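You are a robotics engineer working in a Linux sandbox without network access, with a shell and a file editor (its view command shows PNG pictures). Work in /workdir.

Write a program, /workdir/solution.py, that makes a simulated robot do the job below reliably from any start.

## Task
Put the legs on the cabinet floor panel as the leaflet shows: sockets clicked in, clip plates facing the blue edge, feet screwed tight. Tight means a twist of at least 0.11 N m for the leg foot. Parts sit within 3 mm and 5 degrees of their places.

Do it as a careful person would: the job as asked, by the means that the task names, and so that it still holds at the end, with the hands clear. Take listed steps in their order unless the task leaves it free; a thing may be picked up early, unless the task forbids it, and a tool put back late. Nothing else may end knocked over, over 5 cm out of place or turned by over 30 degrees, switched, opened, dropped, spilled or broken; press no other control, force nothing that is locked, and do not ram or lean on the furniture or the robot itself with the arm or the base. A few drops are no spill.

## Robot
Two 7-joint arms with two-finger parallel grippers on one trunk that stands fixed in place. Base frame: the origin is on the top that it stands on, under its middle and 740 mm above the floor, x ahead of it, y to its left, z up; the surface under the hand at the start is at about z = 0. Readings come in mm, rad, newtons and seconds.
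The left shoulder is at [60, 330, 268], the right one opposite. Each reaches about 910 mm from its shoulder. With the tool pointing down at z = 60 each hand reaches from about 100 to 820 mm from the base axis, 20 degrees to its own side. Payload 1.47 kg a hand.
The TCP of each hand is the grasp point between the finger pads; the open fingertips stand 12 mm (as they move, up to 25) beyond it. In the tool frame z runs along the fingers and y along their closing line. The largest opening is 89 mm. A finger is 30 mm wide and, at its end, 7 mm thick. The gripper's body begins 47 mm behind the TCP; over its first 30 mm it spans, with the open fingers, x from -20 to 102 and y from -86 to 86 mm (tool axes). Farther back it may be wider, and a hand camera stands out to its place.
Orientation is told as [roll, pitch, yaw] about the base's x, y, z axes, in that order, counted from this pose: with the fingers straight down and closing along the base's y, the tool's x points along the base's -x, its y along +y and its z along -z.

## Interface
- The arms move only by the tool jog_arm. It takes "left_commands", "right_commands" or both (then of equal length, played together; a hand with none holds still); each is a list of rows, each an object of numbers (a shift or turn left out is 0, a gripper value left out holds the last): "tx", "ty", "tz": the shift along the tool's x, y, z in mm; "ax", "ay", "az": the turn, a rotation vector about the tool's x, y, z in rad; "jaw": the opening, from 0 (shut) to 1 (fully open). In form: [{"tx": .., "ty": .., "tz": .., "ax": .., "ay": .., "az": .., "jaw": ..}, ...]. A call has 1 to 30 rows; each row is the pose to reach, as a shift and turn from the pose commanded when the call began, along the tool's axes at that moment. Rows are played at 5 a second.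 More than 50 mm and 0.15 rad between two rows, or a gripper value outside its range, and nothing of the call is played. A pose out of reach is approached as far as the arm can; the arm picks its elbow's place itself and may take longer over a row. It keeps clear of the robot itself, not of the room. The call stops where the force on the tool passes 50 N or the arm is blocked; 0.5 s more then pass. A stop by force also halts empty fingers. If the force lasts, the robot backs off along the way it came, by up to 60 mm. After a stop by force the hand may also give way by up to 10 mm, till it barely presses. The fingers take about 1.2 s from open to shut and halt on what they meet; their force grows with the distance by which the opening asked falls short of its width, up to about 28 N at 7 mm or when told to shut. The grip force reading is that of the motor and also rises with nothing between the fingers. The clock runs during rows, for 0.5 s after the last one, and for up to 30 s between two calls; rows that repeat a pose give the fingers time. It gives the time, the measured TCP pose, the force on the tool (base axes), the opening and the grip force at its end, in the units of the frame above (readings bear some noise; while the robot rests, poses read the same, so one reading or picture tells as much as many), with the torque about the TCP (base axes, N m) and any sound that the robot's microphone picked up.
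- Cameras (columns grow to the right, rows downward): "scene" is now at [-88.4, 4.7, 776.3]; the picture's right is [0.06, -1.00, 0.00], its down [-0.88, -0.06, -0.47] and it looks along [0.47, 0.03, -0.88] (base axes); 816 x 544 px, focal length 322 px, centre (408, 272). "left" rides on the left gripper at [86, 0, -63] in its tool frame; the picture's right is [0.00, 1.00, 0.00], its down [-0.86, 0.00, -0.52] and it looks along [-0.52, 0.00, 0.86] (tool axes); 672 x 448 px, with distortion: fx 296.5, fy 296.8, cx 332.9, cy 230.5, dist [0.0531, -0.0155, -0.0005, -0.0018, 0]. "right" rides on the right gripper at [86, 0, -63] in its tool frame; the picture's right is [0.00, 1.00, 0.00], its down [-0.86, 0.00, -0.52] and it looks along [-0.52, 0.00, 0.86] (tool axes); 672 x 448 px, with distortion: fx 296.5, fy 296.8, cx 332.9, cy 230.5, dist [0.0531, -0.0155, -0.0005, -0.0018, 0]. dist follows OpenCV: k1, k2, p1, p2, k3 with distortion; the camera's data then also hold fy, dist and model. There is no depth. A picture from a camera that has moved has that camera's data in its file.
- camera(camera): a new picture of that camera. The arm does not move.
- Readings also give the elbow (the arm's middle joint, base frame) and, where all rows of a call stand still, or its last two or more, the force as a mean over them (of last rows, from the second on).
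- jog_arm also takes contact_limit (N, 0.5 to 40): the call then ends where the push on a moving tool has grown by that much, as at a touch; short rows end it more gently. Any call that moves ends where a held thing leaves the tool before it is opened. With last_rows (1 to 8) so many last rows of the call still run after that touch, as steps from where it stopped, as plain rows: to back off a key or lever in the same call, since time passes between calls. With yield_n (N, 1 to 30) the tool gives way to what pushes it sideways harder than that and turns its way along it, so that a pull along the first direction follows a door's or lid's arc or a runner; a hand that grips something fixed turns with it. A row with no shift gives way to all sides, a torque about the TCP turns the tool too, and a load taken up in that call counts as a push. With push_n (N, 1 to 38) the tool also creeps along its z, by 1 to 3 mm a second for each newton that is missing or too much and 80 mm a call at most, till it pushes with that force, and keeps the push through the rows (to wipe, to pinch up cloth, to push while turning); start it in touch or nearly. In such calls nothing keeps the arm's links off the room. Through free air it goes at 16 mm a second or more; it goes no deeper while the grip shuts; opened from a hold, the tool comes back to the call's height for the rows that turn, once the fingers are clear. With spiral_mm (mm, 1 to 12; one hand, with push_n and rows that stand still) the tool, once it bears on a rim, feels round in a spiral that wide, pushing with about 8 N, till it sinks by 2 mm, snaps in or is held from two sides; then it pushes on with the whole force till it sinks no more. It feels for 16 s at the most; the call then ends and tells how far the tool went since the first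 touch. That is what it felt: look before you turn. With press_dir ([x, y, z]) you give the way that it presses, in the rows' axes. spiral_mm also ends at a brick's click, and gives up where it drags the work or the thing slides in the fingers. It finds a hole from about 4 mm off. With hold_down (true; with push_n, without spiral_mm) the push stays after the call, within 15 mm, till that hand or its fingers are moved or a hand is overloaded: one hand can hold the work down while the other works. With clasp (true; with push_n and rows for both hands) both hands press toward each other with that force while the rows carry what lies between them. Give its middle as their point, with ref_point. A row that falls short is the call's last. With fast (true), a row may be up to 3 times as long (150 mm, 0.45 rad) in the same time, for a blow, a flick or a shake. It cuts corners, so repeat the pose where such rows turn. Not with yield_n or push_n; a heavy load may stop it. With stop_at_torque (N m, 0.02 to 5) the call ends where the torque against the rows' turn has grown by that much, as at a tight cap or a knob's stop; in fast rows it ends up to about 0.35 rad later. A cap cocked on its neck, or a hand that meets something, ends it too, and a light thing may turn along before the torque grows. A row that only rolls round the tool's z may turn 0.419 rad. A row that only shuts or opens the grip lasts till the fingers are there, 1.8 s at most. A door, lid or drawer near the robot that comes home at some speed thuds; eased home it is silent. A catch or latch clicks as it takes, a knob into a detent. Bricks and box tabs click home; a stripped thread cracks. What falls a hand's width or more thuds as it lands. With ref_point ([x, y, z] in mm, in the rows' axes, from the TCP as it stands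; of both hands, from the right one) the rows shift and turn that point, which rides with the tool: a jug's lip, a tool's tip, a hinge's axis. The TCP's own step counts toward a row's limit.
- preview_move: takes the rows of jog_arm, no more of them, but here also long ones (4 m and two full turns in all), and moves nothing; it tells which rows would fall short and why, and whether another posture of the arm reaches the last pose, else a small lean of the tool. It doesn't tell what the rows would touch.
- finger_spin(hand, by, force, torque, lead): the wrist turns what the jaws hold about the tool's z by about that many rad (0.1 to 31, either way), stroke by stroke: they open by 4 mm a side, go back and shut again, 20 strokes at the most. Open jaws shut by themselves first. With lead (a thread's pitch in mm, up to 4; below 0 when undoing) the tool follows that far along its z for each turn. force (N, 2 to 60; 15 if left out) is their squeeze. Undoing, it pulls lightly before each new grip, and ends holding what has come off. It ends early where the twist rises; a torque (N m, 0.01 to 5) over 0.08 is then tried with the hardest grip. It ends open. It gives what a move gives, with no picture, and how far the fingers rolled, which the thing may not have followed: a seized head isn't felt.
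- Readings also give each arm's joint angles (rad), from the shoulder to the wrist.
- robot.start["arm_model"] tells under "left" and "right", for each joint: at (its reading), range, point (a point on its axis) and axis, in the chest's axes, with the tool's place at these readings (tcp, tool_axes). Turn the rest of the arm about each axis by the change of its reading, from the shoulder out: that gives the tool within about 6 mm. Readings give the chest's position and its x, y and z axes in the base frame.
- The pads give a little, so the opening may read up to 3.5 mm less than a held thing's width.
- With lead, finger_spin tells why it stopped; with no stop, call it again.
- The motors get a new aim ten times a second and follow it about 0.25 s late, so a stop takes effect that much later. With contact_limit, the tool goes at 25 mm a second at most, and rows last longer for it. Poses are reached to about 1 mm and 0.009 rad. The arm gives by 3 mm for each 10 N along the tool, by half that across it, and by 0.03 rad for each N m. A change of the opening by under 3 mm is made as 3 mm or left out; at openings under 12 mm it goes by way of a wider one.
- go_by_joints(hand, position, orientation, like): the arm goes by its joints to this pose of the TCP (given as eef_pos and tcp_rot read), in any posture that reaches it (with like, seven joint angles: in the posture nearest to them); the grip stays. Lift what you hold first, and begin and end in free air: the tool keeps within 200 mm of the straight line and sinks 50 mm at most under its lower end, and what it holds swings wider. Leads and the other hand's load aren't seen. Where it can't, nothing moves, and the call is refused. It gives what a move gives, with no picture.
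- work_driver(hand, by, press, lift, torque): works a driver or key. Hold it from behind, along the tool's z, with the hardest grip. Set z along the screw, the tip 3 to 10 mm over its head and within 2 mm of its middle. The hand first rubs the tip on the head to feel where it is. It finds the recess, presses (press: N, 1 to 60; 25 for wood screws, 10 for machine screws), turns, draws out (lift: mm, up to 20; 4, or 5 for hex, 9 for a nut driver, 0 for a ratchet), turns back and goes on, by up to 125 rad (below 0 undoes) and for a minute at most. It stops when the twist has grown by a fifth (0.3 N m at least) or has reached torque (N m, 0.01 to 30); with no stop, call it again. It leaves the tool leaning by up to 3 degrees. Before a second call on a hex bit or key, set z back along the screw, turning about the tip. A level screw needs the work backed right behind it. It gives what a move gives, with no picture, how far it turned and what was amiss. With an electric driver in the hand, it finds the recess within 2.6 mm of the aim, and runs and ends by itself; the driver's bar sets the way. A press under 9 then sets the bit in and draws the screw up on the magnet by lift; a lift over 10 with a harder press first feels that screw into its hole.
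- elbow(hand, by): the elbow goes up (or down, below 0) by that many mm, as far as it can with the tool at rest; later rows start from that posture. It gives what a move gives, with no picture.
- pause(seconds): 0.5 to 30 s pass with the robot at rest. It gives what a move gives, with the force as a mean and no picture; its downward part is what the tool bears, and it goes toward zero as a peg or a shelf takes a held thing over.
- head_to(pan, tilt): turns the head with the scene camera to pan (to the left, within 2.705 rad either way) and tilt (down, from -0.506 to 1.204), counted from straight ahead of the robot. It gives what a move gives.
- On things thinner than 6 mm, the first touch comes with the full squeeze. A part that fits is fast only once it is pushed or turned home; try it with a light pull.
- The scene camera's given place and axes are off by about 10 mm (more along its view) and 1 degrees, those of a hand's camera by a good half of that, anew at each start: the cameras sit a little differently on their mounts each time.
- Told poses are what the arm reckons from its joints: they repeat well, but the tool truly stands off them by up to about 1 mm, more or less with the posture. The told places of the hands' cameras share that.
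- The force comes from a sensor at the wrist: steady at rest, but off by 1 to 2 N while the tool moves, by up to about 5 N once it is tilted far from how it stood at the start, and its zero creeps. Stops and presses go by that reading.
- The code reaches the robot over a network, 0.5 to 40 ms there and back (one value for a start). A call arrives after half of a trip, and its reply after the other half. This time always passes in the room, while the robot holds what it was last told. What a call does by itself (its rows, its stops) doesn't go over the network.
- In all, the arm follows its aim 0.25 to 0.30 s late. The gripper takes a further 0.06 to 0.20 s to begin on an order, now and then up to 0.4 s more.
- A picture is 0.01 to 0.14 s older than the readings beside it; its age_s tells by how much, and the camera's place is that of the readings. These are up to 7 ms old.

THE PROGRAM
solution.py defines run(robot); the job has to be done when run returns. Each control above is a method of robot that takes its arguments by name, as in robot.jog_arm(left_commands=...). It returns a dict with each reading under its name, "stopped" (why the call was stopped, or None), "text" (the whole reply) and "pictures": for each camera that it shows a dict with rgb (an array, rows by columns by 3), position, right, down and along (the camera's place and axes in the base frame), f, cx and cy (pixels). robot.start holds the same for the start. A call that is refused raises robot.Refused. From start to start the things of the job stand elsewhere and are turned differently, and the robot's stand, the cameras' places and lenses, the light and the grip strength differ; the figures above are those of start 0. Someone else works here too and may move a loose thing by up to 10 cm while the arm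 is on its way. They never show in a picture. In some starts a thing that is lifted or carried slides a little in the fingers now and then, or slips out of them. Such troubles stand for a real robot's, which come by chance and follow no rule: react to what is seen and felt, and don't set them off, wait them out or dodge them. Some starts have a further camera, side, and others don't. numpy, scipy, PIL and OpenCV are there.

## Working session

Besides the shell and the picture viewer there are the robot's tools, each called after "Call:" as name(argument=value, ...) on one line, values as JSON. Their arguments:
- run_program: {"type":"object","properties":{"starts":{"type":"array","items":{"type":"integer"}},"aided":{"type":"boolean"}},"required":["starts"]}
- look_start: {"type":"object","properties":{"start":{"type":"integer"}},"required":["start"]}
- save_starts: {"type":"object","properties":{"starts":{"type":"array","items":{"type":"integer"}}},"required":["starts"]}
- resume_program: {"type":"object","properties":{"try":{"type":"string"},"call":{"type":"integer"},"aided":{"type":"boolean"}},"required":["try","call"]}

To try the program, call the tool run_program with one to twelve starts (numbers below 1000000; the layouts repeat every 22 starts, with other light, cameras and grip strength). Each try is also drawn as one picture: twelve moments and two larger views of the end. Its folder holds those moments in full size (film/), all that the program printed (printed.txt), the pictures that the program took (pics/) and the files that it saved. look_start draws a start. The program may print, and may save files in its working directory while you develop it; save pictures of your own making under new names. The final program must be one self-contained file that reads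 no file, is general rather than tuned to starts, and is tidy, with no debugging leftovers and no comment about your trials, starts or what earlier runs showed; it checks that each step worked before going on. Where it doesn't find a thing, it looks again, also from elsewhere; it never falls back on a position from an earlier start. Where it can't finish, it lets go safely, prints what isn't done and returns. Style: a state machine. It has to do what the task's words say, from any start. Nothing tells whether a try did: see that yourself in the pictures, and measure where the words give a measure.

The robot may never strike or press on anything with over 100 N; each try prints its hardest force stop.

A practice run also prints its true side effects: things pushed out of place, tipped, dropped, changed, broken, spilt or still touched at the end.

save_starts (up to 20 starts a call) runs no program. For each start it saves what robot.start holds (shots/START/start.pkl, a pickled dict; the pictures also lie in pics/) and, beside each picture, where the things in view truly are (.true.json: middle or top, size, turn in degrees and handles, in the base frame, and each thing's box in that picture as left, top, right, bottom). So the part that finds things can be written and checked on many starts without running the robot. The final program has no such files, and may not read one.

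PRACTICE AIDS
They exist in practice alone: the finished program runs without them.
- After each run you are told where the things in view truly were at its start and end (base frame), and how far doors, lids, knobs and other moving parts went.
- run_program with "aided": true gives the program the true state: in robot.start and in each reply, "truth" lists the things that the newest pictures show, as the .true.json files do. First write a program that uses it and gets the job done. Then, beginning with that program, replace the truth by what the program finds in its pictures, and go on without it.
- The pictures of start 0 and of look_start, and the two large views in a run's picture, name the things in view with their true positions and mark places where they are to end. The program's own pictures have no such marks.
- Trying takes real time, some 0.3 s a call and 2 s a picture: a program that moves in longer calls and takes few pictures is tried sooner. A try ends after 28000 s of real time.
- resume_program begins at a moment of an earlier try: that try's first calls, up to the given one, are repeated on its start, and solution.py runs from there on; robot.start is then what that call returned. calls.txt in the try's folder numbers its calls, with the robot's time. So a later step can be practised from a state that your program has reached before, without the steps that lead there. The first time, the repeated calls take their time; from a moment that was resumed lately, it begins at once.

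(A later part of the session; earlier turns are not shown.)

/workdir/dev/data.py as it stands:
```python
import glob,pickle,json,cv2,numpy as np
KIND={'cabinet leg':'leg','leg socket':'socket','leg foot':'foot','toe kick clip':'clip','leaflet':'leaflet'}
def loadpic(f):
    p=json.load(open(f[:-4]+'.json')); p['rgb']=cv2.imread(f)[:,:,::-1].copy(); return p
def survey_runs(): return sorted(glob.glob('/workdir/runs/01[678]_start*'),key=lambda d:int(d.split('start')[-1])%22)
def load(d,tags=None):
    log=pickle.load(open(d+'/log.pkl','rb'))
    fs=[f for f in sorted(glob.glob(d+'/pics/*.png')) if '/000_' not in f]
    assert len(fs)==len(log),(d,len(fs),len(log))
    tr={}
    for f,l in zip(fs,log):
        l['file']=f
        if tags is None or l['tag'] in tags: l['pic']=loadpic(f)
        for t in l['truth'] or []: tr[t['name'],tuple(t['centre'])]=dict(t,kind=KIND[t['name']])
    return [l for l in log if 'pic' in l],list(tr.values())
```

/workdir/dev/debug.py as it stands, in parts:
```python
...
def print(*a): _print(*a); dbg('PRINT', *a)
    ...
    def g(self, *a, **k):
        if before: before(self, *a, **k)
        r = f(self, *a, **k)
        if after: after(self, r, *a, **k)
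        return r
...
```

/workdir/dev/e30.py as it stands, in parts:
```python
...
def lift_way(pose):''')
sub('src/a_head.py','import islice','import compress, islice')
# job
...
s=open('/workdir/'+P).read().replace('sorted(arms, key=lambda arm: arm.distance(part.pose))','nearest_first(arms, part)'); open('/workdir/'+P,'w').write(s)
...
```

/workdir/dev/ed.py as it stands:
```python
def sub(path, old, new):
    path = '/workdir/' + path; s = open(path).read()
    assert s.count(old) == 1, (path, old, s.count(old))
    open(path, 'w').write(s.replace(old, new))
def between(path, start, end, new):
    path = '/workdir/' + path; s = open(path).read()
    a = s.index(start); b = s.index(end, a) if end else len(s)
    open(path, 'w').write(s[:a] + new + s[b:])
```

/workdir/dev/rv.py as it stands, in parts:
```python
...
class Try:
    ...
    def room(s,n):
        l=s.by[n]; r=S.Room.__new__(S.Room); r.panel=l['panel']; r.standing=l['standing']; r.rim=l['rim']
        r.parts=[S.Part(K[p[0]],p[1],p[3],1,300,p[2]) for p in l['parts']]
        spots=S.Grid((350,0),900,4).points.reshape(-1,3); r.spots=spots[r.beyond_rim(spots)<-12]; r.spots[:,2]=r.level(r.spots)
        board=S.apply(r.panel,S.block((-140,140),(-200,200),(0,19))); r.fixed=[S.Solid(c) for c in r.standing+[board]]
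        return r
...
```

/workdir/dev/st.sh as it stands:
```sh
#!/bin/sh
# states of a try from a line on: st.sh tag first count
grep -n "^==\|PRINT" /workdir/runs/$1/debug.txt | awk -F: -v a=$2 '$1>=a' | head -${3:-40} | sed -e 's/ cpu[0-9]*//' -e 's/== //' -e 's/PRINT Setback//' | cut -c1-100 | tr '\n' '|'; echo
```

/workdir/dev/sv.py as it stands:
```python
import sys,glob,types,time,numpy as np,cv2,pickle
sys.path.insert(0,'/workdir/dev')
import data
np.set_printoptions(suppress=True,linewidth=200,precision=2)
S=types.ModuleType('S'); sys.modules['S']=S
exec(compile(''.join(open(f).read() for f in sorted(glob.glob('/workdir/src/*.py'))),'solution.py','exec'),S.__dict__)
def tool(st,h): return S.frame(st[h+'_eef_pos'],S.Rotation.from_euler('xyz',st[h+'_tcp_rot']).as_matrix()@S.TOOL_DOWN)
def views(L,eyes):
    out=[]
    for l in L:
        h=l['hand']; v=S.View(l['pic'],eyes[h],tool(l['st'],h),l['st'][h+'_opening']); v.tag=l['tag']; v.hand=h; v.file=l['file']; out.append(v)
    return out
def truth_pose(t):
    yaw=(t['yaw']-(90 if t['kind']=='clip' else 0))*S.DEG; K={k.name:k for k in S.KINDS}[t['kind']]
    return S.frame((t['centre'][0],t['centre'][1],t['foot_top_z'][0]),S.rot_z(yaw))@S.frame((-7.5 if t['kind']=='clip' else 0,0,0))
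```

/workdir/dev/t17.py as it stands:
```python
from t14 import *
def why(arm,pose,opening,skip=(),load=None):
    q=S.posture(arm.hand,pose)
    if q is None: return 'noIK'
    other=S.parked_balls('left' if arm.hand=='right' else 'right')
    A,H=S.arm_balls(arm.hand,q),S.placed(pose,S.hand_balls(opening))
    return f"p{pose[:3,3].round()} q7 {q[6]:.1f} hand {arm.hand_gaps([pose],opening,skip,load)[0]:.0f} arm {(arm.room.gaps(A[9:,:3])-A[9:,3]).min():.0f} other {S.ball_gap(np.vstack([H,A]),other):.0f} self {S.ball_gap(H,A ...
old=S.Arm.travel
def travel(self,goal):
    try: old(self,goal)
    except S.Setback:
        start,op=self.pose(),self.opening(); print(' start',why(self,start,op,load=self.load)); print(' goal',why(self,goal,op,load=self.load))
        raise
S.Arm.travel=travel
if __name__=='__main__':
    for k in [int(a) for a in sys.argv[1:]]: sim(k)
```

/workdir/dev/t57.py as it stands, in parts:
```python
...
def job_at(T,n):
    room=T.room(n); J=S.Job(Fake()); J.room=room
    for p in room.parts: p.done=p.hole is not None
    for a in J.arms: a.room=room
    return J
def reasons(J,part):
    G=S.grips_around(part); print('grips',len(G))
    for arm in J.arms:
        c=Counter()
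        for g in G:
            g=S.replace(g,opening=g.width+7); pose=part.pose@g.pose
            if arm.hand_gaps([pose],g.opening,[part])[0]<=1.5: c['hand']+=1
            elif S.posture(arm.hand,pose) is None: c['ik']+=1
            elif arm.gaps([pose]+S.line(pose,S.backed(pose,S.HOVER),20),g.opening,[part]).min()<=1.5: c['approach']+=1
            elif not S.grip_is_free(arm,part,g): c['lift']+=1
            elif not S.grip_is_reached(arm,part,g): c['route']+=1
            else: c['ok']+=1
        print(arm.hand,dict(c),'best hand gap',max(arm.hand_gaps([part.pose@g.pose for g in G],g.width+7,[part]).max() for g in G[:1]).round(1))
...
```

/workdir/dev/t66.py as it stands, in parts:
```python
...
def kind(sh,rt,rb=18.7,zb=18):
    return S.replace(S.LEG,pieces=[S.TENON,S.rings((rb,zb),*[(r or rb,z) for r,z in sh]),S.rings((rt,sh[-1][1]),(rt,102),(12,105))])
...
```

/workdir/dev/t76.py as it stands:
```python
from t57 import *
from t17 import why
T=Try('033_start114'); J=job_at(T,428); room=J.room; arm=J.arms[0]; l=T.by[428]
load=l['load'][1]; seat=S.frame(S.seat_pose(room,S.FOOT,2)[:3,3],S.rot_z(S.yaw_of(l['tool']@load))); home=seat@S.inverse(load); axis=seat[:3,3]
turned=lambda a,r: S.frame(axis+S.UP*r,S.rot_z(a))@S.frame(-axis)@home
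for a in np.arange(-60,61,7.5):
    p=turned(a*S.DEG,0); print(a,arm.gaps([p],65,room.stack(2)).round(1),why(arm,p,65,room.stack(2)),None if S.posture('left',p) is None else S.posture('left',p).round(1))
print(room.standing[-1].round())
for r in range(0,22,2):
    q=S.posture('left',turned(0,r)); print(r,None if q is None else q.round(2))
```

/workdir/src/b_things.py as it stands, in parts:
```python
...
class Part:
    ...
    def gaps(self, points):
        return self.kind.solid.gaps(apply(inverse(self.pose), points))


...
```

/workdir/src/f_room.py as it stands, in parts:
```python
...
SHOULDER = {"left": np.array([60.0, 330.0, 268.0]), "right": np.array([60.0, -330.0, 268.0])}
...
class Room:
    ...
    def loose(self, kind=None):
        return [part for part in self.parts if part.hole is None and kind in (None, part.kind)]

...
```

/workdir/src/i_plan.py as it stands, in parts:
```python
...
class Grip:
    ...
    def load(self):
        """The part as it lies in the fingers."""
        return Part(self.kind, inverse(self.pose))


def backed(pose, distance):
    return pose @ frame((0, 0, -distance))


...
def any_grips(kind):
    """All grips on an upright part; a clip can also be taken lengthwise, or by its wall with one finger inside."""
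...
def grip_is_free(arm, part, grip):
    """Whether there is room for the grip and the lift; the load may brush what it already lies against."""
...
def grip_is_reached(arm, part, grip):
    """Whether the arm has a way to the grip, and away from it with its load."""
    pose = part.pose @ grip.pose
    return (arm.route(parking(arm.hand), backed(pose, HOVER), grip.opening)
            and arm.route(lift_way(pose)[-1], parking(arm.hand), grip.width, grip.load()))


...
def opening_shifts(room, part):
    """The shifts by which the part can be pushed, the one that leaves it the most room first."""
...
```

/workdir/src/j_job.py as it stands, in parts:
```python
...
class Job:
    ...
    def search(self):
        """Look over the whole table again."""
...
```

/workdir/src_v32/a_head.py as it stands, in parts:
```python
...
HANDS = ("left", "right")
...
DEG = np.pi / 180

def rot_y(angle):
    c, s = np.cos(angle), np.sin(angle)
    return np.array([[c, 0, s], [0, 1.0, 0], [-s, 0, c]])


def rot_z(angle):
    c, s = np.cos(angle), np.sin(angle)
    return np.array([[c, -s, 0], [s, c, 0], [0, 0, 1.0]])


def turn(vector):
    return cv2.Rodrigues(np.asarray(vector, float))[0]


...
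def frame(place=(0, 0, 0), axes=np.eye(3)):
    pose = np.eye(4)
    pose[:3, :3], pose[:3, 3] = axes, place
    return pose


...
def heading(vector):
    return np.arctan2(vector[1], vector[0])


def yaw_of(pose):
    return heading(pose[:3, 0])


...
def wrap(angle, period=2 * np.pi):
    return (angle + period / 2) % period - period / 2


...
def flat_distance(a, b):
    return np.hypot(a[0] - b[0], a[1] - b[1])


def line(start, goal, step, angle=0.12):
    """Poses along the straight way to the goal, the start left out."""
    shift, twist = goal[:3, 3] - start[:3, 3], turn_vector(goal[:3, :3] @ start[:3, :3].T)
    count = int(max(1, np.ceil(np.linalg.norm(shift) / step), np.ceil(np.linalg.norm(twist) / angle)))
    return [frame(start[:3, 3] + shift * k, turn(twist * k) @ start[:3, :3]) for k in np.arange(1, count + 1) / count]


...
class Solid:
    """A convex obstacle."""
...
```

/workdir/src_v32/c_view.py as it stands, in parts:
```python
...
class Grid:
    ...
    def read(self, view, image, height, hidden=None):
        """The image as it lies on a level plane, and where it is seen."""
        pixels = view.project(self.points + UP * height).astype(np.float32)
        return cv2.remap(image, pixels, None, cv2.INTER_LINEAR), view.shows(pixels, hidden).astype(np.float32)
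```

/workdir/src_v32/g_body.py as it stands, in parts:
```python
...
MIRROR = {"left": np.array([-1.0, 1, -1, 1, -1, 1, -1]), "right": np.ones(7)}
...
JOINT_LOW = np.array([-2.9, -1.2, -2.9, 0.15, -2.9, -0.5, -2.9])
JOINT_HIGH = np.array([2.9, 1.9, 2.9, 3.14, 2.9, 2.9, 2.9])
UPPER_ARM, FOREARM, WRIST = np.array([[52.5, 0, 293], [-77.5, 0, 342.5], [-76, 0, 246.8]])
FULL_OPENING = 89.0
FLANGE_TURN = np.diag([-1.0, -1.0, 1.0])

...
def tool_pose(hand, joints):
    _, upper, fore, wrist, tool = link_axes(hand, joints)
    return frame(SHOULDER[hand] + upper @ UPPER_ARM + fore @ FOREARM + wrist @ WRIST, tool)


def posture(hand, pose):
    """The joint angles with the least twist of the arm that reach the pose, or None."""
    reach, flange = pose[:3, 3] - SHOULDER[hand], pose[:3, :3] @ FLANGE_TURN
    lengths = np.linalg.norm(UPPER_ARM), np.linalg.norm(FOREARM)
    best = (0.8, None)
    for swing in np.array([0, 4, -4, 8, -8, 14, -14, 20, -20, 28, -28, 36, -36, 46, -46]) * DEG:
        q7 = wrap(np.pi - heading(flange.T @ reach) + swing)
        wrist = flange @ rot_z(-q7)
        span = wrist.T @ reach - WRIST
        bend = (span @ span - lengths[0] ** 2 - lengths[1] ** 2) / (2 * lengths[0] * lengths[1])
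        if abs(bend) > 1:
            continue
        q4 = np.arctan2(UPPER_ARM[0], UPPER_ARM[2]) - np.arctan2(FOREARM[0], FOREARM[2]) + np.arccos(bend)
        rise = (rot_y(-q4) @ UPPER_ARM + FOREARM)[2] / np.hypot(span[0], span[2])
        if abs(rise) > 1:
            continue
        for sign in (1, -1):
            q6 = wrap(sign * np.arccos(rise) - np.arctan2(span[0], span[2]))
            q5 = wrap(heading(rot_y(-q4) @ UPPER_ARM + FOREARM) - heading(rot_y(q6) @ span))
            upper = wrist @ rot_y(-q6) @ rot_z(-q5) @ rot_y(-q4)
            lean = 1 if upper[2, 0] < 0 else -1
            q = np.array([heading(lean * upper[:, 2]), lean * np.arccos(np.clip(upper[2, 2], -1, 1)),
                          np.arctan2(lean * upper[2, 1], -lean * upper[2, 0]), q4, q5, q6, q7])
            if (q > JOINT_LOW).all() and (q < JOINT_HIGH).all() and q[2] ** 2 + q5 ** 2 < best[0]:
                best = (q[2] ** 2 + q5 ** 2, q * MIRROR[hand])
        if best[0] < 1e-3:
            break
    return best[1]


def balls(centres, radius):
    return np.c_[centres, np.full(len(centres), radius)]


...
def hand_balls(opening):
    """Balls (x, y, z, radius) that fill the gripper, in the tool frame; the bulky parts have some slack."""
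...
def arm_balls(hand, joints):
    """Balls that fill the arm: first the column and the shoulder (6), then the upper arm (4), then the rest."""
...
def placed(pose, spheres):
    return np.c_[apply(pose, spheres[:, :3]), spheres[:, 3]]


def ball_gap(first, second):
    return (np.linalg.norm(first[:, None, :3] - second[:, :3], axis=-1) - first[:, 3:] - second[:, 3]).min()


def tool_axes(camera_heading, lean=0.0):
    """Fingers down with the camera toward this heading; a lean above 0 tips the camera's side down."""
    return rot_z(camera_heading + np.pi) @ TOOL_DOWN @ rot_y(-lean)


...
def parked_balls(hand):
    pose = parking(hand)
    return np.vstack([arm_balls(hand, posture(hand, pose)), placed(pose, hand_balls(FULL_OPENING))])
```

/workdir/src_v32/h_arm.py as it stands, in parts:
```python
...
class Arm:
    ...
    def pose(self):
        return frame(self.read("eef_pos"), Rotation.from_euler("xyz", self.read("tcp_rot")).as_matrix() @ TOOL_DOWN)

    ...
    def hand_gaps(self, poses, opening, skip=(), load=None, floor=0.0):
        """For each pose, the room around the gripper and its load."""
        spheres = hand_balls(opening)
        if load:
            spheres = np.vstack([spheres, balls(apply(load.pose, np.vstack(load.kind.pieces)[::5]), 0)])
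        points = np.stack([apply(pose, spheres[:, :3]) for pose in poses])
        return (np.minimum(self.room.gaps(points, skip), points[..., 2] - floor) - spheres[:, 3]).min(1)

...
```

```bash
cd /workdir/dev && cat > t77.py <<'E'
from sv import *
import re
from collections import Counter
out=pickle.load(open('/workdir/runs/035_start116/prev.pkl','rb'))
D=[]  # (op, where, pose, ok, reason)
why=Counter()
M=[S.Solid(m) for m in S.MAST]
def feats(op,p):
    q=S.posture('left',p)
    if q is None: return None
    H=S.placed(p,S.hand_balls(op)); A=S.arm_balls('left',q)
    O=S.parked_balls('right')
    return dict(q4=q[3],col=S.ball_gap(H,A[:5]),sh=S.ball_gap(H,A[5:10]),wr=S.ball_gap(A[-5:],A[:6]),mast=min((m.gaps(H[:,:3])-H[:,3]).min() for m in M),
                amast=min((m.gaps(A[9:,:3])-A[9:,3]).min() for m in M),oth=S.ball_gap(np.vstack([H,A]),O),z=(H[:,2]-H[:,3]).min(),r=S.flat_distance(p[:3,3],S.SHOULDER['left']))
for op,where,poses,text in out:
    m=re.search(r'\(row (\d+): ([^;]*); short by ([\d.]+) mm and ([\d.]+) rad',text)
    if not m:
        why[text[:40]]+=1; D.append((op,where,poses[-1],True,'')); continue
    k=int(m.group(1))-1; why[(m.group(2),k>=14)]+=1
    if k>=14:
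        d=float(m.group(3)); p=S.backed(poses[k],d) if d<12 else poses[k-1]
        D.append((op,where,p,False,m.group(2)+' %.0f %s'%(d,m.group(4))))
print(why)
F=[(op,where,p,ok,r,feats(op,p)) for op,where,p,ok,r in D]
pickle.dump(F,open('prevF.pkl','wb'))
n=0
for op,where,p,ok,r,f in F:
    if not ok and f and n<70:
        n+=1; print(op,where,p[:3,3].round(),' '.join(f'{k}={v:.2f}' if k=='q4' else f'{k}={v:.0f}' for k,v in f.items()),r[-22:])
E
python t77.py
```

```text
Counter({'every row is in reach': 581, ("the arm would meet the robot's body", False): 259, ("the arm would meet the robot's body", True): 200, ('the arm would meet the other arm', False): 29, ('joint 2, 7 at its end (1 is at the shoulder)', False): 23, ('joint 7 at its end (1 is at the shoulder)', False): 3, ('the arm would meet the other arm', True): 3, ('the arm is stretched', False): 1, ('joint 1, 2 at its end (1 is at the shoulder)', True): 1})
62 0 [-36. 258. 198.] q4=2.71 col=37 sh=19 wr=143 mast=48 amast=63 oth=281 z=174 r=120 the robot's body 9 0.0
62 0 [145. 247.  50.] q4=2.90 col=36 sh=99 wr=93 mast=146 amast=243 oth=397 z=23 r=119 he robot's body 10 0.0
62 2 [ 178. -353.  140.] q4=1.54 col=528 sh=345 wr=323 mast=251 amast=145 oth=23 z=116 r=694 the robot's body 8 0.0
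62 0 [-68. 306.  77.] q4=2.85 col=37 sh=70 wr=112 mast=147 amast=114 oth=364 z=53 r=130 he robot's body 11 0.0
62 1 [ 13. -78.  70.] q4=2.46 col=298 sh=288 wr=192 mast=-6 amast=1 oth=99 z=50 r=410 he robot's body 12 0.0
62 0 [155. 402. 152.] q4=2.85 col=25 sh=59 wr=107 mast=290 amast=258 oth=415 z=104 r=120 the robot's body 5 0.0
62 0 [-56. 297.  76.] q4=2.86 col=49 sh=91 wr=103 mast=154 amast=135 oth=390 z=49 r=120 he robot's body 10 0.0
62 0 [116. 255. 106.] q4=2.91 col=26 sh=61 wr=92 mast=132 amast=175 oth=328 z=79 r=93 the robot's body 4 0.0
62 0 [ 73. 117.  84.] q4=2.68 col=137 sh=147 wr=134 mast=-30 amast=51 oth=172 z=60 r=214 the robot's body 9 0.0
62 0 [212. 334. 140.] q4=2.69 col=57 sh=73 wr=154 mast=285 amast=292 oth=421 z=116 r=152 the robot's body 8 0.0
62 0 [153. 411.  95.] q4=2.89 col=35 sh=97 wr=94 mast=308 amast=220 oth=415 z=68 r=124 the robot's body 5 0.0
62 0 [ 70. 224.  78.] q4=3.04 col=32 sh=70 wr=52 mast=31 amast=105 oth=281 z=54 r=106 the robot's body 8 0.0
62 0 [ 61. 222. 202.] q4=2.80 col=26 sh=34 wr=117 mast=107 amast=127 oth=305 z=178 r=108 the robot's body 9 0.0
62 0 [ 33. 165. 212.] q4=2.65 col=72 sh=45 wr=156 mast=45 amast=65 oth=235 z=188 r=167 he robot's body 10 0.0
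62 0 [168. 283.  94.] q4=2.99 col=6 sh=33 wr=54 mast=177 amast=207 oth=385 z=70 r=117 he robot's body 11 0.0
62 0 [181. 283.  58.] q4=3.00 col=35 sh=46 wr=71 mast=231 amast=252 oth=413 z=34 r=130 the robot's body 6 0.0
62 0 [119. 461.  55.] q4=3.08 col=24 sh=91 wr=31 mast=326 amast=188 oth=396 z=28 r=144 the robot's body 7 0.0
62 0 [ 76. 227.  40.] q4=2.79 col=29 sh=94 wr=91 mast=55 amast=85 oth=242 z=-8 r=105 the robot's body 6 0.0
62 0 [208. 268. 216.] q4=2.65 col=68 sh=41 wr=155 mast=254 amast=263 oth=415 z=192 r=160 the robot's body 9 0.0
62 0 [172. 278.  85.] q4=2.77 col=37 sh=118 wr=128 mast=161 amast=182 oth=312 z=37 r=124 the robot's body 5 0.0
62 0 [213. 301. 226.] q4=2.71 col=51 sh=26 wr=143 mast=268 amast=251 oth=414 z=202 r=156 he robot's body 10 0.0
62 0 [141. 238.  73.] q4=2.95 col=34 sh=78 wr=72 mast=69 amast=91 oth=256 z=49 r=123 he robot's body 10 0.0
62 2 [ 163. -329.   95.] q4=1.02 col=542 sh=370 wr=383 mast=239 amast=89 oth=27 z=71 r=667 the robot's body 5 0.0
62 1 [ 74. -46.  79.] q4=2.57 col=253 sh=259 wr=169 mast=-21 amast=50 oth=113 z=59 r=377 the robot's body 9 0.0
62 0 [ 55. 199. 196.] q4=2.83 col=7 sh=19 wr=103 mast=58 amast=123 oth=286 z=172 r=131 he robot's body 10 0.0
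62 0 [157. 371. 221.] q4=2.64 col=19 sh=34 wr=147 mast=310 amast=214 oth=413 z=172 r=106 the robot's body 5 0.0
62 0 [109. 233. 172.] q4=2.80 col=19 sh=48 wr=127 mast=162 amast=266 oth=367 z=124 r=108 the robot's body 9 0.0
62 0 [101. 428. 141.] q4=2.83 col=12 sh=7 wr=82 mast=341 amast=128 oth=341 z=118 r=106 the robot's body 5 0.0
62 0 [159. 330.  56.] q4=3.06 col=36 sh=74 wr=47 mast=232 amast=235 oth=413 z=32 r=99 he robot's body 13 0.0
62 0 [135. 397.  99.] q4=2.80 col=22 sh=72 wr=111 mast=322 amast=237 oth=445 z=51 r=101 he robot's body 12 0.0
62 0 [-52. 298. 172.] q4=2.79 col=30 sh=53 wr=124 mast=103 amast=99 oth=320 z=145 r=117 the robot's body 6 0.0
62 0 [-15. 241.  99.] q4=2.85 col=46 sh=88 wr=109 mast=75 amast=74 oth=316 z=72 r=116 the robot's body 4 0.0
62 0 [171. 322. 135.] q4=2.85 col=31 sh=58 wr=109 mast=256 amast=225 oth=413 z=107 r=111 the robot's body 6 0.0
62 0 [ 20. 220. 106.] q4=2.99 col=11 sh=44 wr=66 mast=87 amast=103 oth=336 z=82 r=117 he robot's body 10 0.0
62 0 [133. 235.  86.] q4=2.91 col=30 sh=57 wr=71 mast=76 amast=85 oth=250 z=62 r=120 the robot's body 8 0.0
62 0 [ 26. 203.  56.] q4=2.99 col=18 sh=99 wr=73 mast=68 amast=162 oth=331 z=8 r=132 he robot's body 13 0.0
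62 0 [180. 373.  56.] q4=2.95 col=38 sh=59 wr=86 mast=308 amast=252 oth=416 z=32 r=128 the robot's body 4 0.0
62 0 [168. 355. 212.] q4=2.74 col=18 sh=19 wr=141 mast=306 amast=233 oth=413 z=188 r=111 he robot's body 10 0.0
62 1 [  66. -180.   63.] q4=1.61 col=402 sh=339 wr=324 mast=83 amast=105 oth=18 z=15 r=510 he robot's body 11 0.0
62 0 [146. 450.  55.] q4=3.08 col=26 sh=91 wr=29 mast=316 amast=196 oth=403 z=27 r=147 the robot's body 6 0.0
62 0 [-22. 396. 130.] q4=2.89 col=24 sh=60 wr=85 mast=313 amast=150 oth=364 z=103 r=105 he robot's body 10 0.0
62 0 [  7. 231. 160.] q4=2.83 col=24 sh=46 wr=112 mast=45 amast=70 oth=254 z=133 r=112 the robot's body 9 0.0
62 0 [143. 363. 212.] q4=2.79 col=2 sh=8 wr=107 mast=302 amast=130 oth=339 z=188 r=89 he robot's body 10 0.0
62 0 [-17. 272. 171.] q4=2.80 col=26 sh=46 wr=117 mast=95 amast=95 oth=315 z=144 r=96 the robot's body 4 0.0
62 0 [ 27. 238. 111.] q4=2.90 col=20 sh=58 wr=94 mast=38 amast=69 oth=257 z=84 r=98 he robot's body 10 0.0
62 1 [118.  12. 229.] q4=2.99 col=154 sh=120 wr=41 mast=55 amast=125 oth=184 z=202 r=324 he robot's body 13 0.0
62 0 [151. 364. 183.] q4=2.79 col=19 sh=33 wr=111 mast=292 amast=203 oth=406 z=156 r=97 he robot's body 10 0.0
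62 0 [153. 292. 176.] q4=2.80 col=12 sh=28 wr=107 mast=209 amast=194 oth=370 z=152 r=100 he robot's body 10 0.0
62 2 [ 190. -336.   78.] q4=1.68 col=501 sh=333 wr=311 mast=229 amast=110 oth=28 z=55 r=678 the robot's body 6 0.0
62 1 [53. 59. 76.] q4=3.14 col=117 sh=95 wr=25 mast=-18 amast=117 oth=202 z=53 r=271 the robot's body 8 0.0
62 1 [ 85.  -7. 106.] q4=2.98 col=170 sh=156 wr=66 mast=-17 amast=84 oth=122 z=83 r=338 the robot's body 8 0.0
62 0 [201. 227. 175.] q4=2.58 col=82 sh=85 wr=178 mast=202 amast=279 oth=372 z=151 r=174 the robot's body 9 0.0
62 0 [130. 445. 168.] q4=2.89 col=3 sh=-6 wr=99 mast=351 amast=76 oth=282 z=145 r=135 the robot's body 9 0.0
62 0 [ 65. 220. 191.] q4=2.77 col=26 sh=32 wr=115 mast=52 amast=70 oth=271 z=167 r=110 he robot's body 11 0.0
62 0 [151. 378. 165.] q4=2.80 col=27 sh=59 wr=119 mast=304 amast=206 oth=409 z=138 r=103 the robot's body 6 0.0
62 0 [ 76. 214. 160.] q4=2.84 col=1 sh=-15 wr=81 mast=60 amast=82 oth=269 z=136 r=118 he robot's body 10 0.0
62 0 [165. 362. 161.] q4=2.98 col=27 sh=31 wr=69 mast=280 amast=223 oth=413 z=138 r=110 he robot's body 11 0.0
62 0 [ 49. 220.  99.] q4=2.91 col=20 sh=39 wr=68 mast=43 amast=69 oth=296 z=75 r=111 he robot's body 13 0.0
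62 0 [156. 394. 139.] q4=2.97 col=19 sh=-17 wr=80 mast=329 amast=108 oth=312 z=115 r=116 he robot's body 10 0.0
62 0 [168. 368. 185.] q4=2.74 col=27 sh=37 wr=118 mast=278 amast=227 oth=413 z=136 r=114 the robot's body 5 0.0
62 0 [ 77. 445.  47.] q4=3.01 col=1 sh=57 wr=67 mast=332 amast=194 oth=398 z=23 r=117 he robot's body 12 0.0
62 0 [  3. 239. 191.] q4=2.75 col=24 sh=18 wr=140 mast=45 amast=58 oth=256 z=167 r=107 he robot's body 10 0.0
62 0 [188. 263.  56.] q4=3.00 col=22 sh=112 wr=67 mast=74 amast=105 oth=278 z=8 r=145 he robot's body 13 0.0
62 0 [118. 238. 134.] q4=2.89 col=23 sh=42 wr=94 mast=155 amast=237 oth=374 z=106 r=109 he robot's body 13 0.0
62 1 [82. 49. 64.] q4=2.69 col=183 sh=203 wr=148 mast=-21 amast=55 oth=176 z=41 r=282 the robot's body 5 0.0
62 0 [165. 310.  84.] q4=3.01 col=38 sh=69 wr=63 mast=207 amast=264 oth=418 z=60 r=107 the robot's body 5 0.0
62 2 [ 176. -381.  105.] q4=1.01 col=588 sh=375 wr=384 mast=275 amast=70 oth=20 z=82 r=721 the robot's body 9 0.0
62 0 [159. 297. 160.] q4=2.90 col=23 sh=42 wr=88 mast=213 amast=217 oth=406 z=136 r=104 the robot's body 5 0.0
62 0 [180. 366.  95.] q4=3.01 col=37 sh=60 wr=68 mast=314 amast=172 oth=375 z=71 r=125 the robot's body 7 0.0
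62 2 [ 184. -406.   36.] q4=1.26 col=568 sh=355 wr=355 mast=283 amast=132 oth=35 z=12 r=746 the robot's body 8 0.0
```

```bash
cd /workdir/dev && cat > t78.py <<'E'
from sv import *
F=pickle.load(open('prevF.pkl','rb'))
names=lambda op:['tip']*8+['pad']*18+['link']*16+['palm']*4+['body']*4+['wrist']*3+['cam','cam2','back']
rows=[]
for op,where,p,ok,r,f in F:
    if where or not f: continue
    H=S.placed(p,S.hand_balls(op)); d=H[:,:2]-S.SHOULDER['left'][:2]; g=np.linalg.norm(d,axis=1)-H[:,3]
    i=g.argmin(); rows.append((ok,names(op)[i],g[i],H[i,2],np.degrees(np.arctan2(d[i,1],d[i,0])),f['sh'],f['q4'],f['wr'],op))
for nm in ['tip','pad','link','palm','body','wrist','cam','cam2','back']:
    b=[r for r in rows if r[1]==nm and not r[0]]; o=[r for r in rows if r[1]==nm and r[0]]
    print(nm,'boundary',sorted((round(r[2]),round(r[3]),round(r[4])) for r in b if r[3]<150)); print('   ok',sorted((round(r[2]),round(r[3]),round(r[4])) for r in o if r[2]<88 and r[3]<150))
print('q4 ok',sorted(round(r[6],2) for r in rows if r[0])[-20:])
print('wr ok',sorted(round(r[7]) for r in rows if r[0])[:20])
E
python t78.py
```

```text
tip boundary [(67, 124, 128), (67, 128, -49), (68, 105, -89), (69, 43, 103), (69, 97, 67), (69, 119, -97), (69, 128, 137), (70, 97, 61), (71, 77, 78), (71, 88, 79), (71, 114, 63), (71, 149, 66), (72, 85, -80), (73, 75, -100), (73, 75, -82), (73, 149, -22), (74, 75, 113), (74, 101, -28), (75, 78, 62), (75, 137, 7), (75, 149, 3), (76, 69, -103), (76, 129, 10), (77, 38, -61), (77, 54, 58), (77, 71, -62), (78, 62, -58), (79, 99, -14), (80, 37, 38), (80, 58, -48), (80, 69, -49), (80, 79, -49), (80, 95, -27), (81, 63, 40), (81, 91, -43), (81, 93, -29), (82, 37, -35), (82, 93, -25), (82, 94, -19), (83, 85, 23), (83, 89, -123), (83, 90, 31), (83, 90, 34), (84, 44,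 -31), (84, 47, -23), (84, 71, 25), (84, 75, -31), (84, 83, -34), (85, 86, 23), (86, 44, 14), (86, 74, 4), (86, 91, -6), (87, 41, 0), (91, 80, -140), (93, 70, -147), (93, 93, -149), (97, 70, -165), (184, 75, -95)]
   ok [(71, 144, 117), (72, 17, 56), (74, 139, 98), (76, 12, 68), (76, 139, 66), (77, 17, 81), (79, 17, 151), (79, 122, 75), (80, 17, 106), (81, 19, -4), (81, 32, -89), (81, 67, 84), (81, 147, -65), (82, 17, -59), (82, 67, 52), (83, 37, 57), (84, 9, 19), (85, 17, 93), (86, 142, 142), (87, 142, 2), (87, 147, -82), (88, 22, 94)]
pad boundary [(73, 143, -142), (75, 87, 114), (76, 105, -28), (78, 98, -58), (78, 106, -20), (79, 75, -58), (81, 101, -19), (82, 81, -25), (83, 59, -19), (84, 52, 9), (85, 58, 29)]
   ok [(69, 21, -110), (71, 24, 56), (74, 149, -120), (77, 24, 100), (78, 68, 56), (82, 119, -85), (86, 41, 113), (88, 124, -2)]
link boundary [(61, 140, -60), (66, 99, -72), (66, 122, 66), (66, 140, -78), (70, 99, -53), (71, 104, 43), (73, 122, -147), (74, 103, 32), (74, 114, -19), (75, 135, 66), (77, 107, -10), (80, 95, -20), (108, 128, -56)]
   ok [(73, 79, -110), (78, 62, 59), (78, 71, -49), (78, 84, -42), (79, 137, -99), (81, 95, 10), (84, 93, 92), (84, 127, -6), (87, 75, -115), (87, 127, 47), (87, 127, 69)]
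palm boundary []
   ok []
body boundary []
   ok []
wrist boundary []
   ok []
cam boundary [(51, 142, 83), (56, 133, -49)]
   ok [(51, 138, -65), (61, 138, -89), (73, 148, 7), (74, 138, 36), (76, 128, -73), (80, 148, 115), (84, 138, -60), (87, 138, -116)]
cam2 boundary []
   ok []
back boundary []
   ok []
q4 ok [np.float64(3.13), np.float64(3.13), np.float64(3.13), np.float64(3.13), np.float64(3.13), np.float64(3.13), np.float64(3.13), np.float64(3.13), np.float64(3.13), np.float64(3.13), np.float64(3.14), np.float64(3.14), np.float64(3.14), np.float64(3.14), np.float64(3.14), np.float64(3.14), np.float64(3.14), np.float64(3.14), np.float64(3.14), np.float64(3.14)]
wr ok [-3, 0, 7, 10, 10, 12, 12, 12, 15, 15, 16, 17, 17, 18, 19, 20, 20, 21, 21, 21]
```

```bash
cd /workdir/dev && grep -n "loose" /workdir/runs/033_start121/debug.txt | sed -e "s/('[fls]'[^)]*),\? \?//g" | cut -c1-110 | awk 'NR<=16'; ./st.sh 033_start121 380 22; cat > t79.py <<'E'
from t57 import *
T=Try('033_start121'); J=job_at(T,T.log[-1]['n']); room=J.room
p=[p for p in room.loose(S.CLIP)][0]; print(p.pose[:3,3],S.yaw_of(p.pose)/S.DEG)
from t17 import why
G=S.any_grips(p.kind)
for arm in J.arms:
    c=Counter()
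    for g in G:
        g=S.replace(g,opening=g.width+7); pose=p.pose@g.pose
        if arm.hand_gaps([pose],g.opening,[p])[0]<=1.5: c['hand']+=1
        elif S.posture(arm.hand,pose) is None: c['ik']+=1
        elif arm.gaps([pose]+S.line(pose,S.backed(pose,S.HOVER),20),g.opening,[p]).min()<=1.5: c['approach']+=1; print(arm.hand,g.width,round(g.lean/S.DEG),why(arm,pose,g.opening,[p]),'|',why(arm,S.backed(pose,100),g.opening,[p]))
        elif not S.grip_is_free(arm,p,g): c['lift']+=1
        elif not S.grip_is_reached(arm,p,g): c['route']+=1
        else: c['ok']+=1
    print(arm.hand,c)
print([(s[:2].round().tolist()) for s in S.opening_shifts(room,p)])
print([(q.kind.name,q.pose[:2,3].round().tolist()) for q in room.loose()])
E
python t79.py
```

```text
49:  loose [('c', 159.0, 394.0, 0.8), ('c', 46.0, -133.0, 0.9), ]
93:  loose [('c', 159.0, 394.0, 0.8), ('c', 46.0, -133.0, 0.9), ]
135:  loose [('c', 159.0, 394.0, 0.8), ('c', 46.0, -133.0, 0.9), ]
190:  loose [('c', 159.0, 394.0, 0.8), ('c', 46.0, -133.0, 0.9), ]
234:  loose [('c', 159.0, 394.0, 0.8), ('c', 46.0, -133.0, 0.9), ]
273:  loose [('c', 159.0, 394.0, 0.8), ('c', 48.0, -133.0, 0.8), ]
309:  loose [('c', 159.0, 394.0, 0.8), ('c', 48.0, -133.0, 0.8), ]
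346:  loose [('c', 159.0, 394.0, 0.8), ('c', 48.0, -133.0, 0.8), ]
378:  loose [('c', 159.0, 394.0, 0.8), ('c', 48.0, -133.0, 0.8), ]
433:  loose [('c', 159.0, 394.0, 0.8), ]
442:  loose [('c', 159.0, 393.0, 0.8), ]
450:  loose [('c', 137.0, 393.0, 0.8, '?'), ]
463:  loose []
489:  loose [('c', 134.0, 394.0, 0.9, '?')]
502:  loose []
528:  loose [('c', 134.0, 394.0, 0.7, '?')]
394:aim|401:insert|407:let_go|410:check|414:trim|428:check|432:choose|434:pick left clip [158.9, 394.2, 0.0] hole None lean 40 room 5 op 55|441:choose|443:shove|449:choose|451:inspect|462:choose|464:shove|465:search|488:choose|490:inspect|501:choose|503:shove|504:search|527:choose|529:inspect|
[135.44 394.54   0.  ] 34.37627967423656
left Counter({'hand': 96, 'ik': 2})
right Counter({'hand': 96, 'ik': 2})
[[57.0, 57.0], [40.0, 69.0], [113.0, 65.0], [21.0, 77.0], [184.0, 49.0], [92.0, 92.0], [65.0, 113.0], [165.0, 95.0], [34.0, 126.0], [28.0, 28.0], [0.0, 130.0], [251.0, 67.0], [134.0, 134.0], [69.0, 40.0], [95.0, 164.0], [225.0, 130.0], [49.0, 183.0], [-34.0, 126.0], [0.0, 190.0], [184.0, 184.0], [-49.0, 184.0], [35.0, 20.0], [20.0, 35.0], [130.0, 225.0], [67.0, 251.0], [0.0, 260.0], [-67.0, 251.0], [39.0, 10.0], [40.0, -0.0], [0.0, 80.0], [77.0, 21.0], [10.0, 39.0], [126.0, 34.0], [0.0, 40.0], [-21.0, 77.0], [-10.0, 39.0]]
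[('foot', [72.0, 432.0]), ('foot', [411.0, -185.0]), ('foot', [53.0, 228.0]), ('foot', [143.0, -67.0]), ('clip', [135.0, 395.0])]
```

View /workdir/runs/033_start121/film.png

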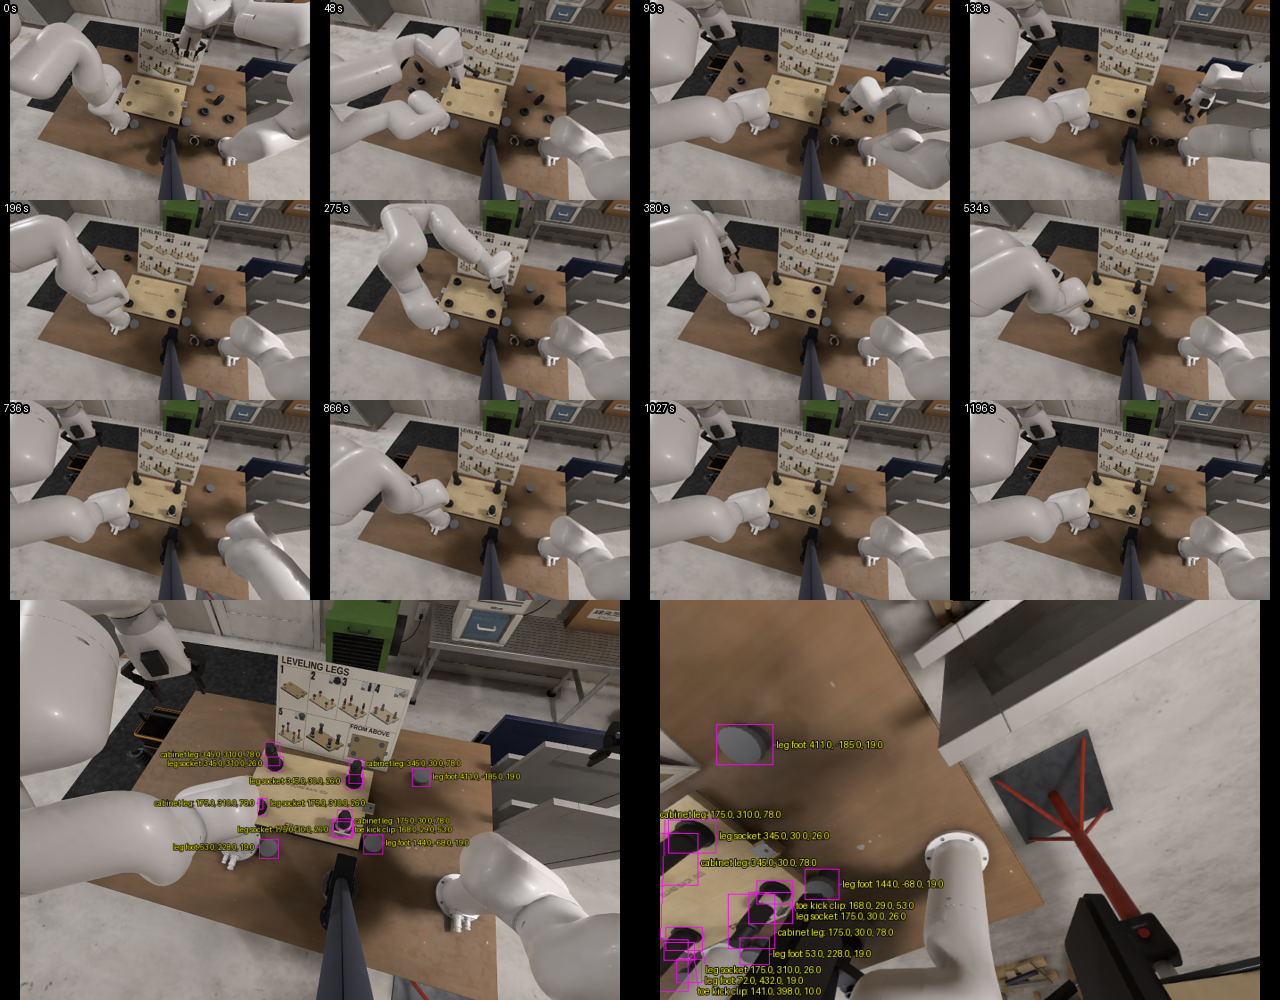

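```bash
cd /workdir/dev && python - <<'E'
from ed import *
between('src/a_head.py','def rot_y(angle):','def turn(vector)','''def rot_y(angle):
    c, s, zero = np.cos(angle), np.sin(angle), 0.0 * angle
    return np.array([[c, zero, -s], [zero, zero + 1, zero], [s, zero, c]]).T


def rot_z(angle):
    c, s, zero = np.cos(angle), np.sin(angle), 0.0 * angle
    return np.array([[c, s, zero], [-s, c, zero], [zero, zero, zero + 1]]).T


''')
between('src/g_body.py','def posture(hand, pose):','def balls(','''@np.errstate(invalid="ignore", divide="ignore")
def posture(hand, pose):
    """The joint angles with the least twist of the arm that reach the pose, or None."""
    flange = pose[:3, :3] @ FLANGE_TURN
    reach = flange.T @ (pose[:3, 3] - SHOULDER[hand])
    a, b = np.linalg.norm(UPPER_ARM), np.linalg.norm(FOREARM)
    q7 = wrap(np.pi - heading(reach) + SWINGS)
    x, y, z = (rot_z(q7) @ reach - WRIST).T
    q4 = STRETCHED + np.arccos((x * x + y * y + z * z - a * a - b * b) / (2 * a * b))
    span = (rot_y(-q4) @ UPPER_ARM + FOREARM).T
    q6 = wrap(BRANCHES * np.arccos(span[2] / np.hypot(x, z)) - np.arctan2(x, z))
    q5 = wrap(heading(span) - np.arctan2(y, x * np.cos(q6) + z * np.sin(q6)))
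    upper = flange @ rot_z(-q7) @ rot_y(-q6) @ rot_z(-q5) @ rot_y(-q4)
    # With the upper arm upright, the first joint takes over the turn of the third.
    q3 = np.where(upper[:, 2, 2] > 0.9998, 0, np.arctan(-upper[:, 2, 1] / upper[:, 2, 0]))
    shoulder = upper @ rot_z(-q3)
    q1, q2 = np.arctan2(-shoulder[:, 0, 1], shoulder[:, 1, 1]), np.arctan2(-shoulder[:, 2, 0], shoulder[:, 2, 2])
    joints = np.c_[q1, q2, q3, q4, q5, q6, q7]
    allowed = ((joints > JOINT_LOW) & (joints < JOINT_HIGH)).all(1)
    twist = np.where(allowed, q3 ** 2 + q5 ** 2 + (30 * shoulder[:, 2, 1]) ** 2, np.inf)
    return joints[twist.argmin()] * MIRROR[hand] if twist.min() < 0.8 else None


''')
sub('src/g_body.py','FULL_OPENING = 89.0\n','''STRETCHED = np.arctan2(UPPER_ARM[0], UPPER_ARM[2]) - np.arctan2(FOREARM[0], FOREARM[2])   # the elbow's angle
SWINGS, BRANCHES = np.tile(np.arange(-46, 47) * DEG, 2), np.repeat([1, -1], 93)          # the postures tried
FULL_OPENING = 89.0
''')
E
cat > t80.py <<'E'
from sv import *
O=types.ModuleType('O'); sys.modules['O']=O
exec(compile(''.join(open(f).read() for f in sorted(glob.glob('/workdir/src_v32/*.py'))),'o.py','exec'),O.__dict__)
rng=np.random.default_rng(0); n=0; res=[]; from collections import Counter; c=Counter(); ta=tb=0; err=[]; dq=[]
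for i in range(4000):
    h=S.HANDS[i%2]; p=S.frame(rng.uniform((0,-600,20),(700,600,400)),S.turn(rng.normal(0,.008,3))@S.tool_axes(rng.uniform(-3.14,3.14),rng.choice([0,0,0,15,20,30,-30,40,-40])*S.DEG))
    t=time.time(); a=O.posture(h,p); ta+=time.time()-t; t=time.time(); b=S.posture(h,p); tb+=time.time()-t
    c[a is None,b is None]+=1
    if b is not None: err.append(np.linalg.norm(S.tool_pose(h,b)[:3,3]-p[:3,3]))
    if a is not None and b is not None: dq.append(np.abs(a-b).max())
print(c,ta/4,tb/4,np.percentile(err,[50,99,100]),np.percentile(dq,[50,90,99,100]))
E
python t80.py; python t76.py | tail -11
```

```text
Counter({(False, False): 2237, (True, True): 1662, (True, False): 101}) 0.6751721501350403 0.2581046223640442 [0.   0.48 1.67] [0.04 0.25 0.72 5.78]
0 [ 0.52  0.02 -0.    2.26 -0.02  0.87 -1.55]
2 [ 0.52  0.01 -0.    2.26 -0.02  0.88 -1.55]
4 [ 0.52  0.01 -0.    2.25 -0.02  0.88 -1.55]
6 [ 0.52  0.01 -0.    2.25 -0.02  0.89 -1.55]
8 [ 0.52  0.01 -0.    2.25 -0.02  0.89 -1.55]
10 [ 0.52  0.   -0.    2.24 -0.02  0.9  -1.55]
12 [ 0.52 -0.   -0.    2.24 -0.02  0.91 -1.55]
14 [ 0.53 -0.   -0.    2.24 -0.02  0.91 -1.55]
16 [ 0.53 -0.01 -0.    2.24 -0.02  0.92 -1.55]
18 [ 0.53 -0.01 -0.    2.23 -0.02  0.92 -1.55]
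20 [ 0.53 -0.01 -0.    2.23 -0.02  0.93 -1.55]
```

```bash
cd /workdir/dev && cat > t81.py <<'E'
from sv import *
F=pickle.load(open('prevF.pkl','rb'))
def ev(col,sh=0):
    B=[];O=[]
    for op,where,p,ok,r,f in F:
        if where==1 or not f: continue
        H=S.placed(p,S.hand_balls(op)); A=S.arm_balls('left',S.posture('left',p))
        g=min(S.ball_gap(H,col+np.r_[S.SHOULDER[h][:2],0,0]) for h in S.HANDS); g=min(g,S.ball_gap(H,A[5:10])-sh)-14
        (O if ok else B).append((g,H[:,2].min()))
    B,O=np.array(B),np.array(O); lo=lambda X:X[X[:,1]<110][:,0]; hi=lambda X:X[X[:,1]>=110][:,0]
    print('low: boundary',np.percentile(lo(B),[10,50,80,90,95]).round(),'missed',(lo(B)>1.5).sum(),len(lo(B)),'ok lost',(lo(O)<1.5).sum(),len(lo(O)),'| high',np.percentile(hi(B),[10,50,80,90,95]).round(),(hi(B)>1.5).sum(),len(hi(B)),(hi(O)<1.5).sum(),len(hi(O)))
ev(np.array([[0,0,z,48.] for z in np.linspace(38,268,5)]))
for r in (58,60,62):
  for z0 in (45,55):
    ev(np.array([[13,0,z0,r],[10,0,95,r-1],[5,0,145,r-3],[3,0,205,r-2],[0,0,268,r]],float))
ev(np.array([[13,0,55,60],[10,0,95,59],[5,0,145,57],[3,0,205,60],[0,0,268,70]],float))
ev(np.array([[13,0,55,60],[10,0,95,59],[5,0,145,57],[3,0,205,60],[0,0,268,70]],float),12)
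E
python t81.py
```

```text
low: boundary [ 4. 17. 23. 26. 32.] missed 89 98 ok lost 7 342 | high [-12.   9.  16.  41.  59.] 63 87 5 108
low: boundary [-7.  1.  5. 11. 32.] missed 46 98 ok lost 23 342 | high [-17.  -0.  12.  36.  51.] 36 87 9 108
low: boundary [-7.  1.  4. 10. 32.] missed 45 98 ok lost 24 342 | high [-17.  -0.  12.  36.  51.] 36 87 9 108
low: boundary [-9. -1.  3.  9. 30.] missed 35 98 ok lost 27 342 | high [-19.  -2.  11.  36.  49.] 28 87 11 108
low: boundary [-9. -1.  2.  8. 30.] missed 29 98 ok lost 24 342 | high [-19.  -2.  11.  36.  49.] 28 87 11 108
low: boundary [-11.  -3.   1.   7.  28.] missed 18 98 ok lost 31 342 | high [-21.  -4.  10.  36.  47.] 23 87 15 108
low: boundary [-11.  -3.   0.   6.  28.] missed 16 98 ok lost 32 342 | high [-21.  -4.  10.  36.  47.] 23 87 15 108
low: boundary [-9. -1.  2.  8. 30.] missed 28 98 ok lost 26 342 | high [-29.  -5.  11.  34.  42.] 24 87 17 108
low: boundary [-9. -1.  2.  8. 30.] missed 28 98 ok lost 27 342 | high [-29.  -6.   7.  24.  39.] 22 87 18 108
```

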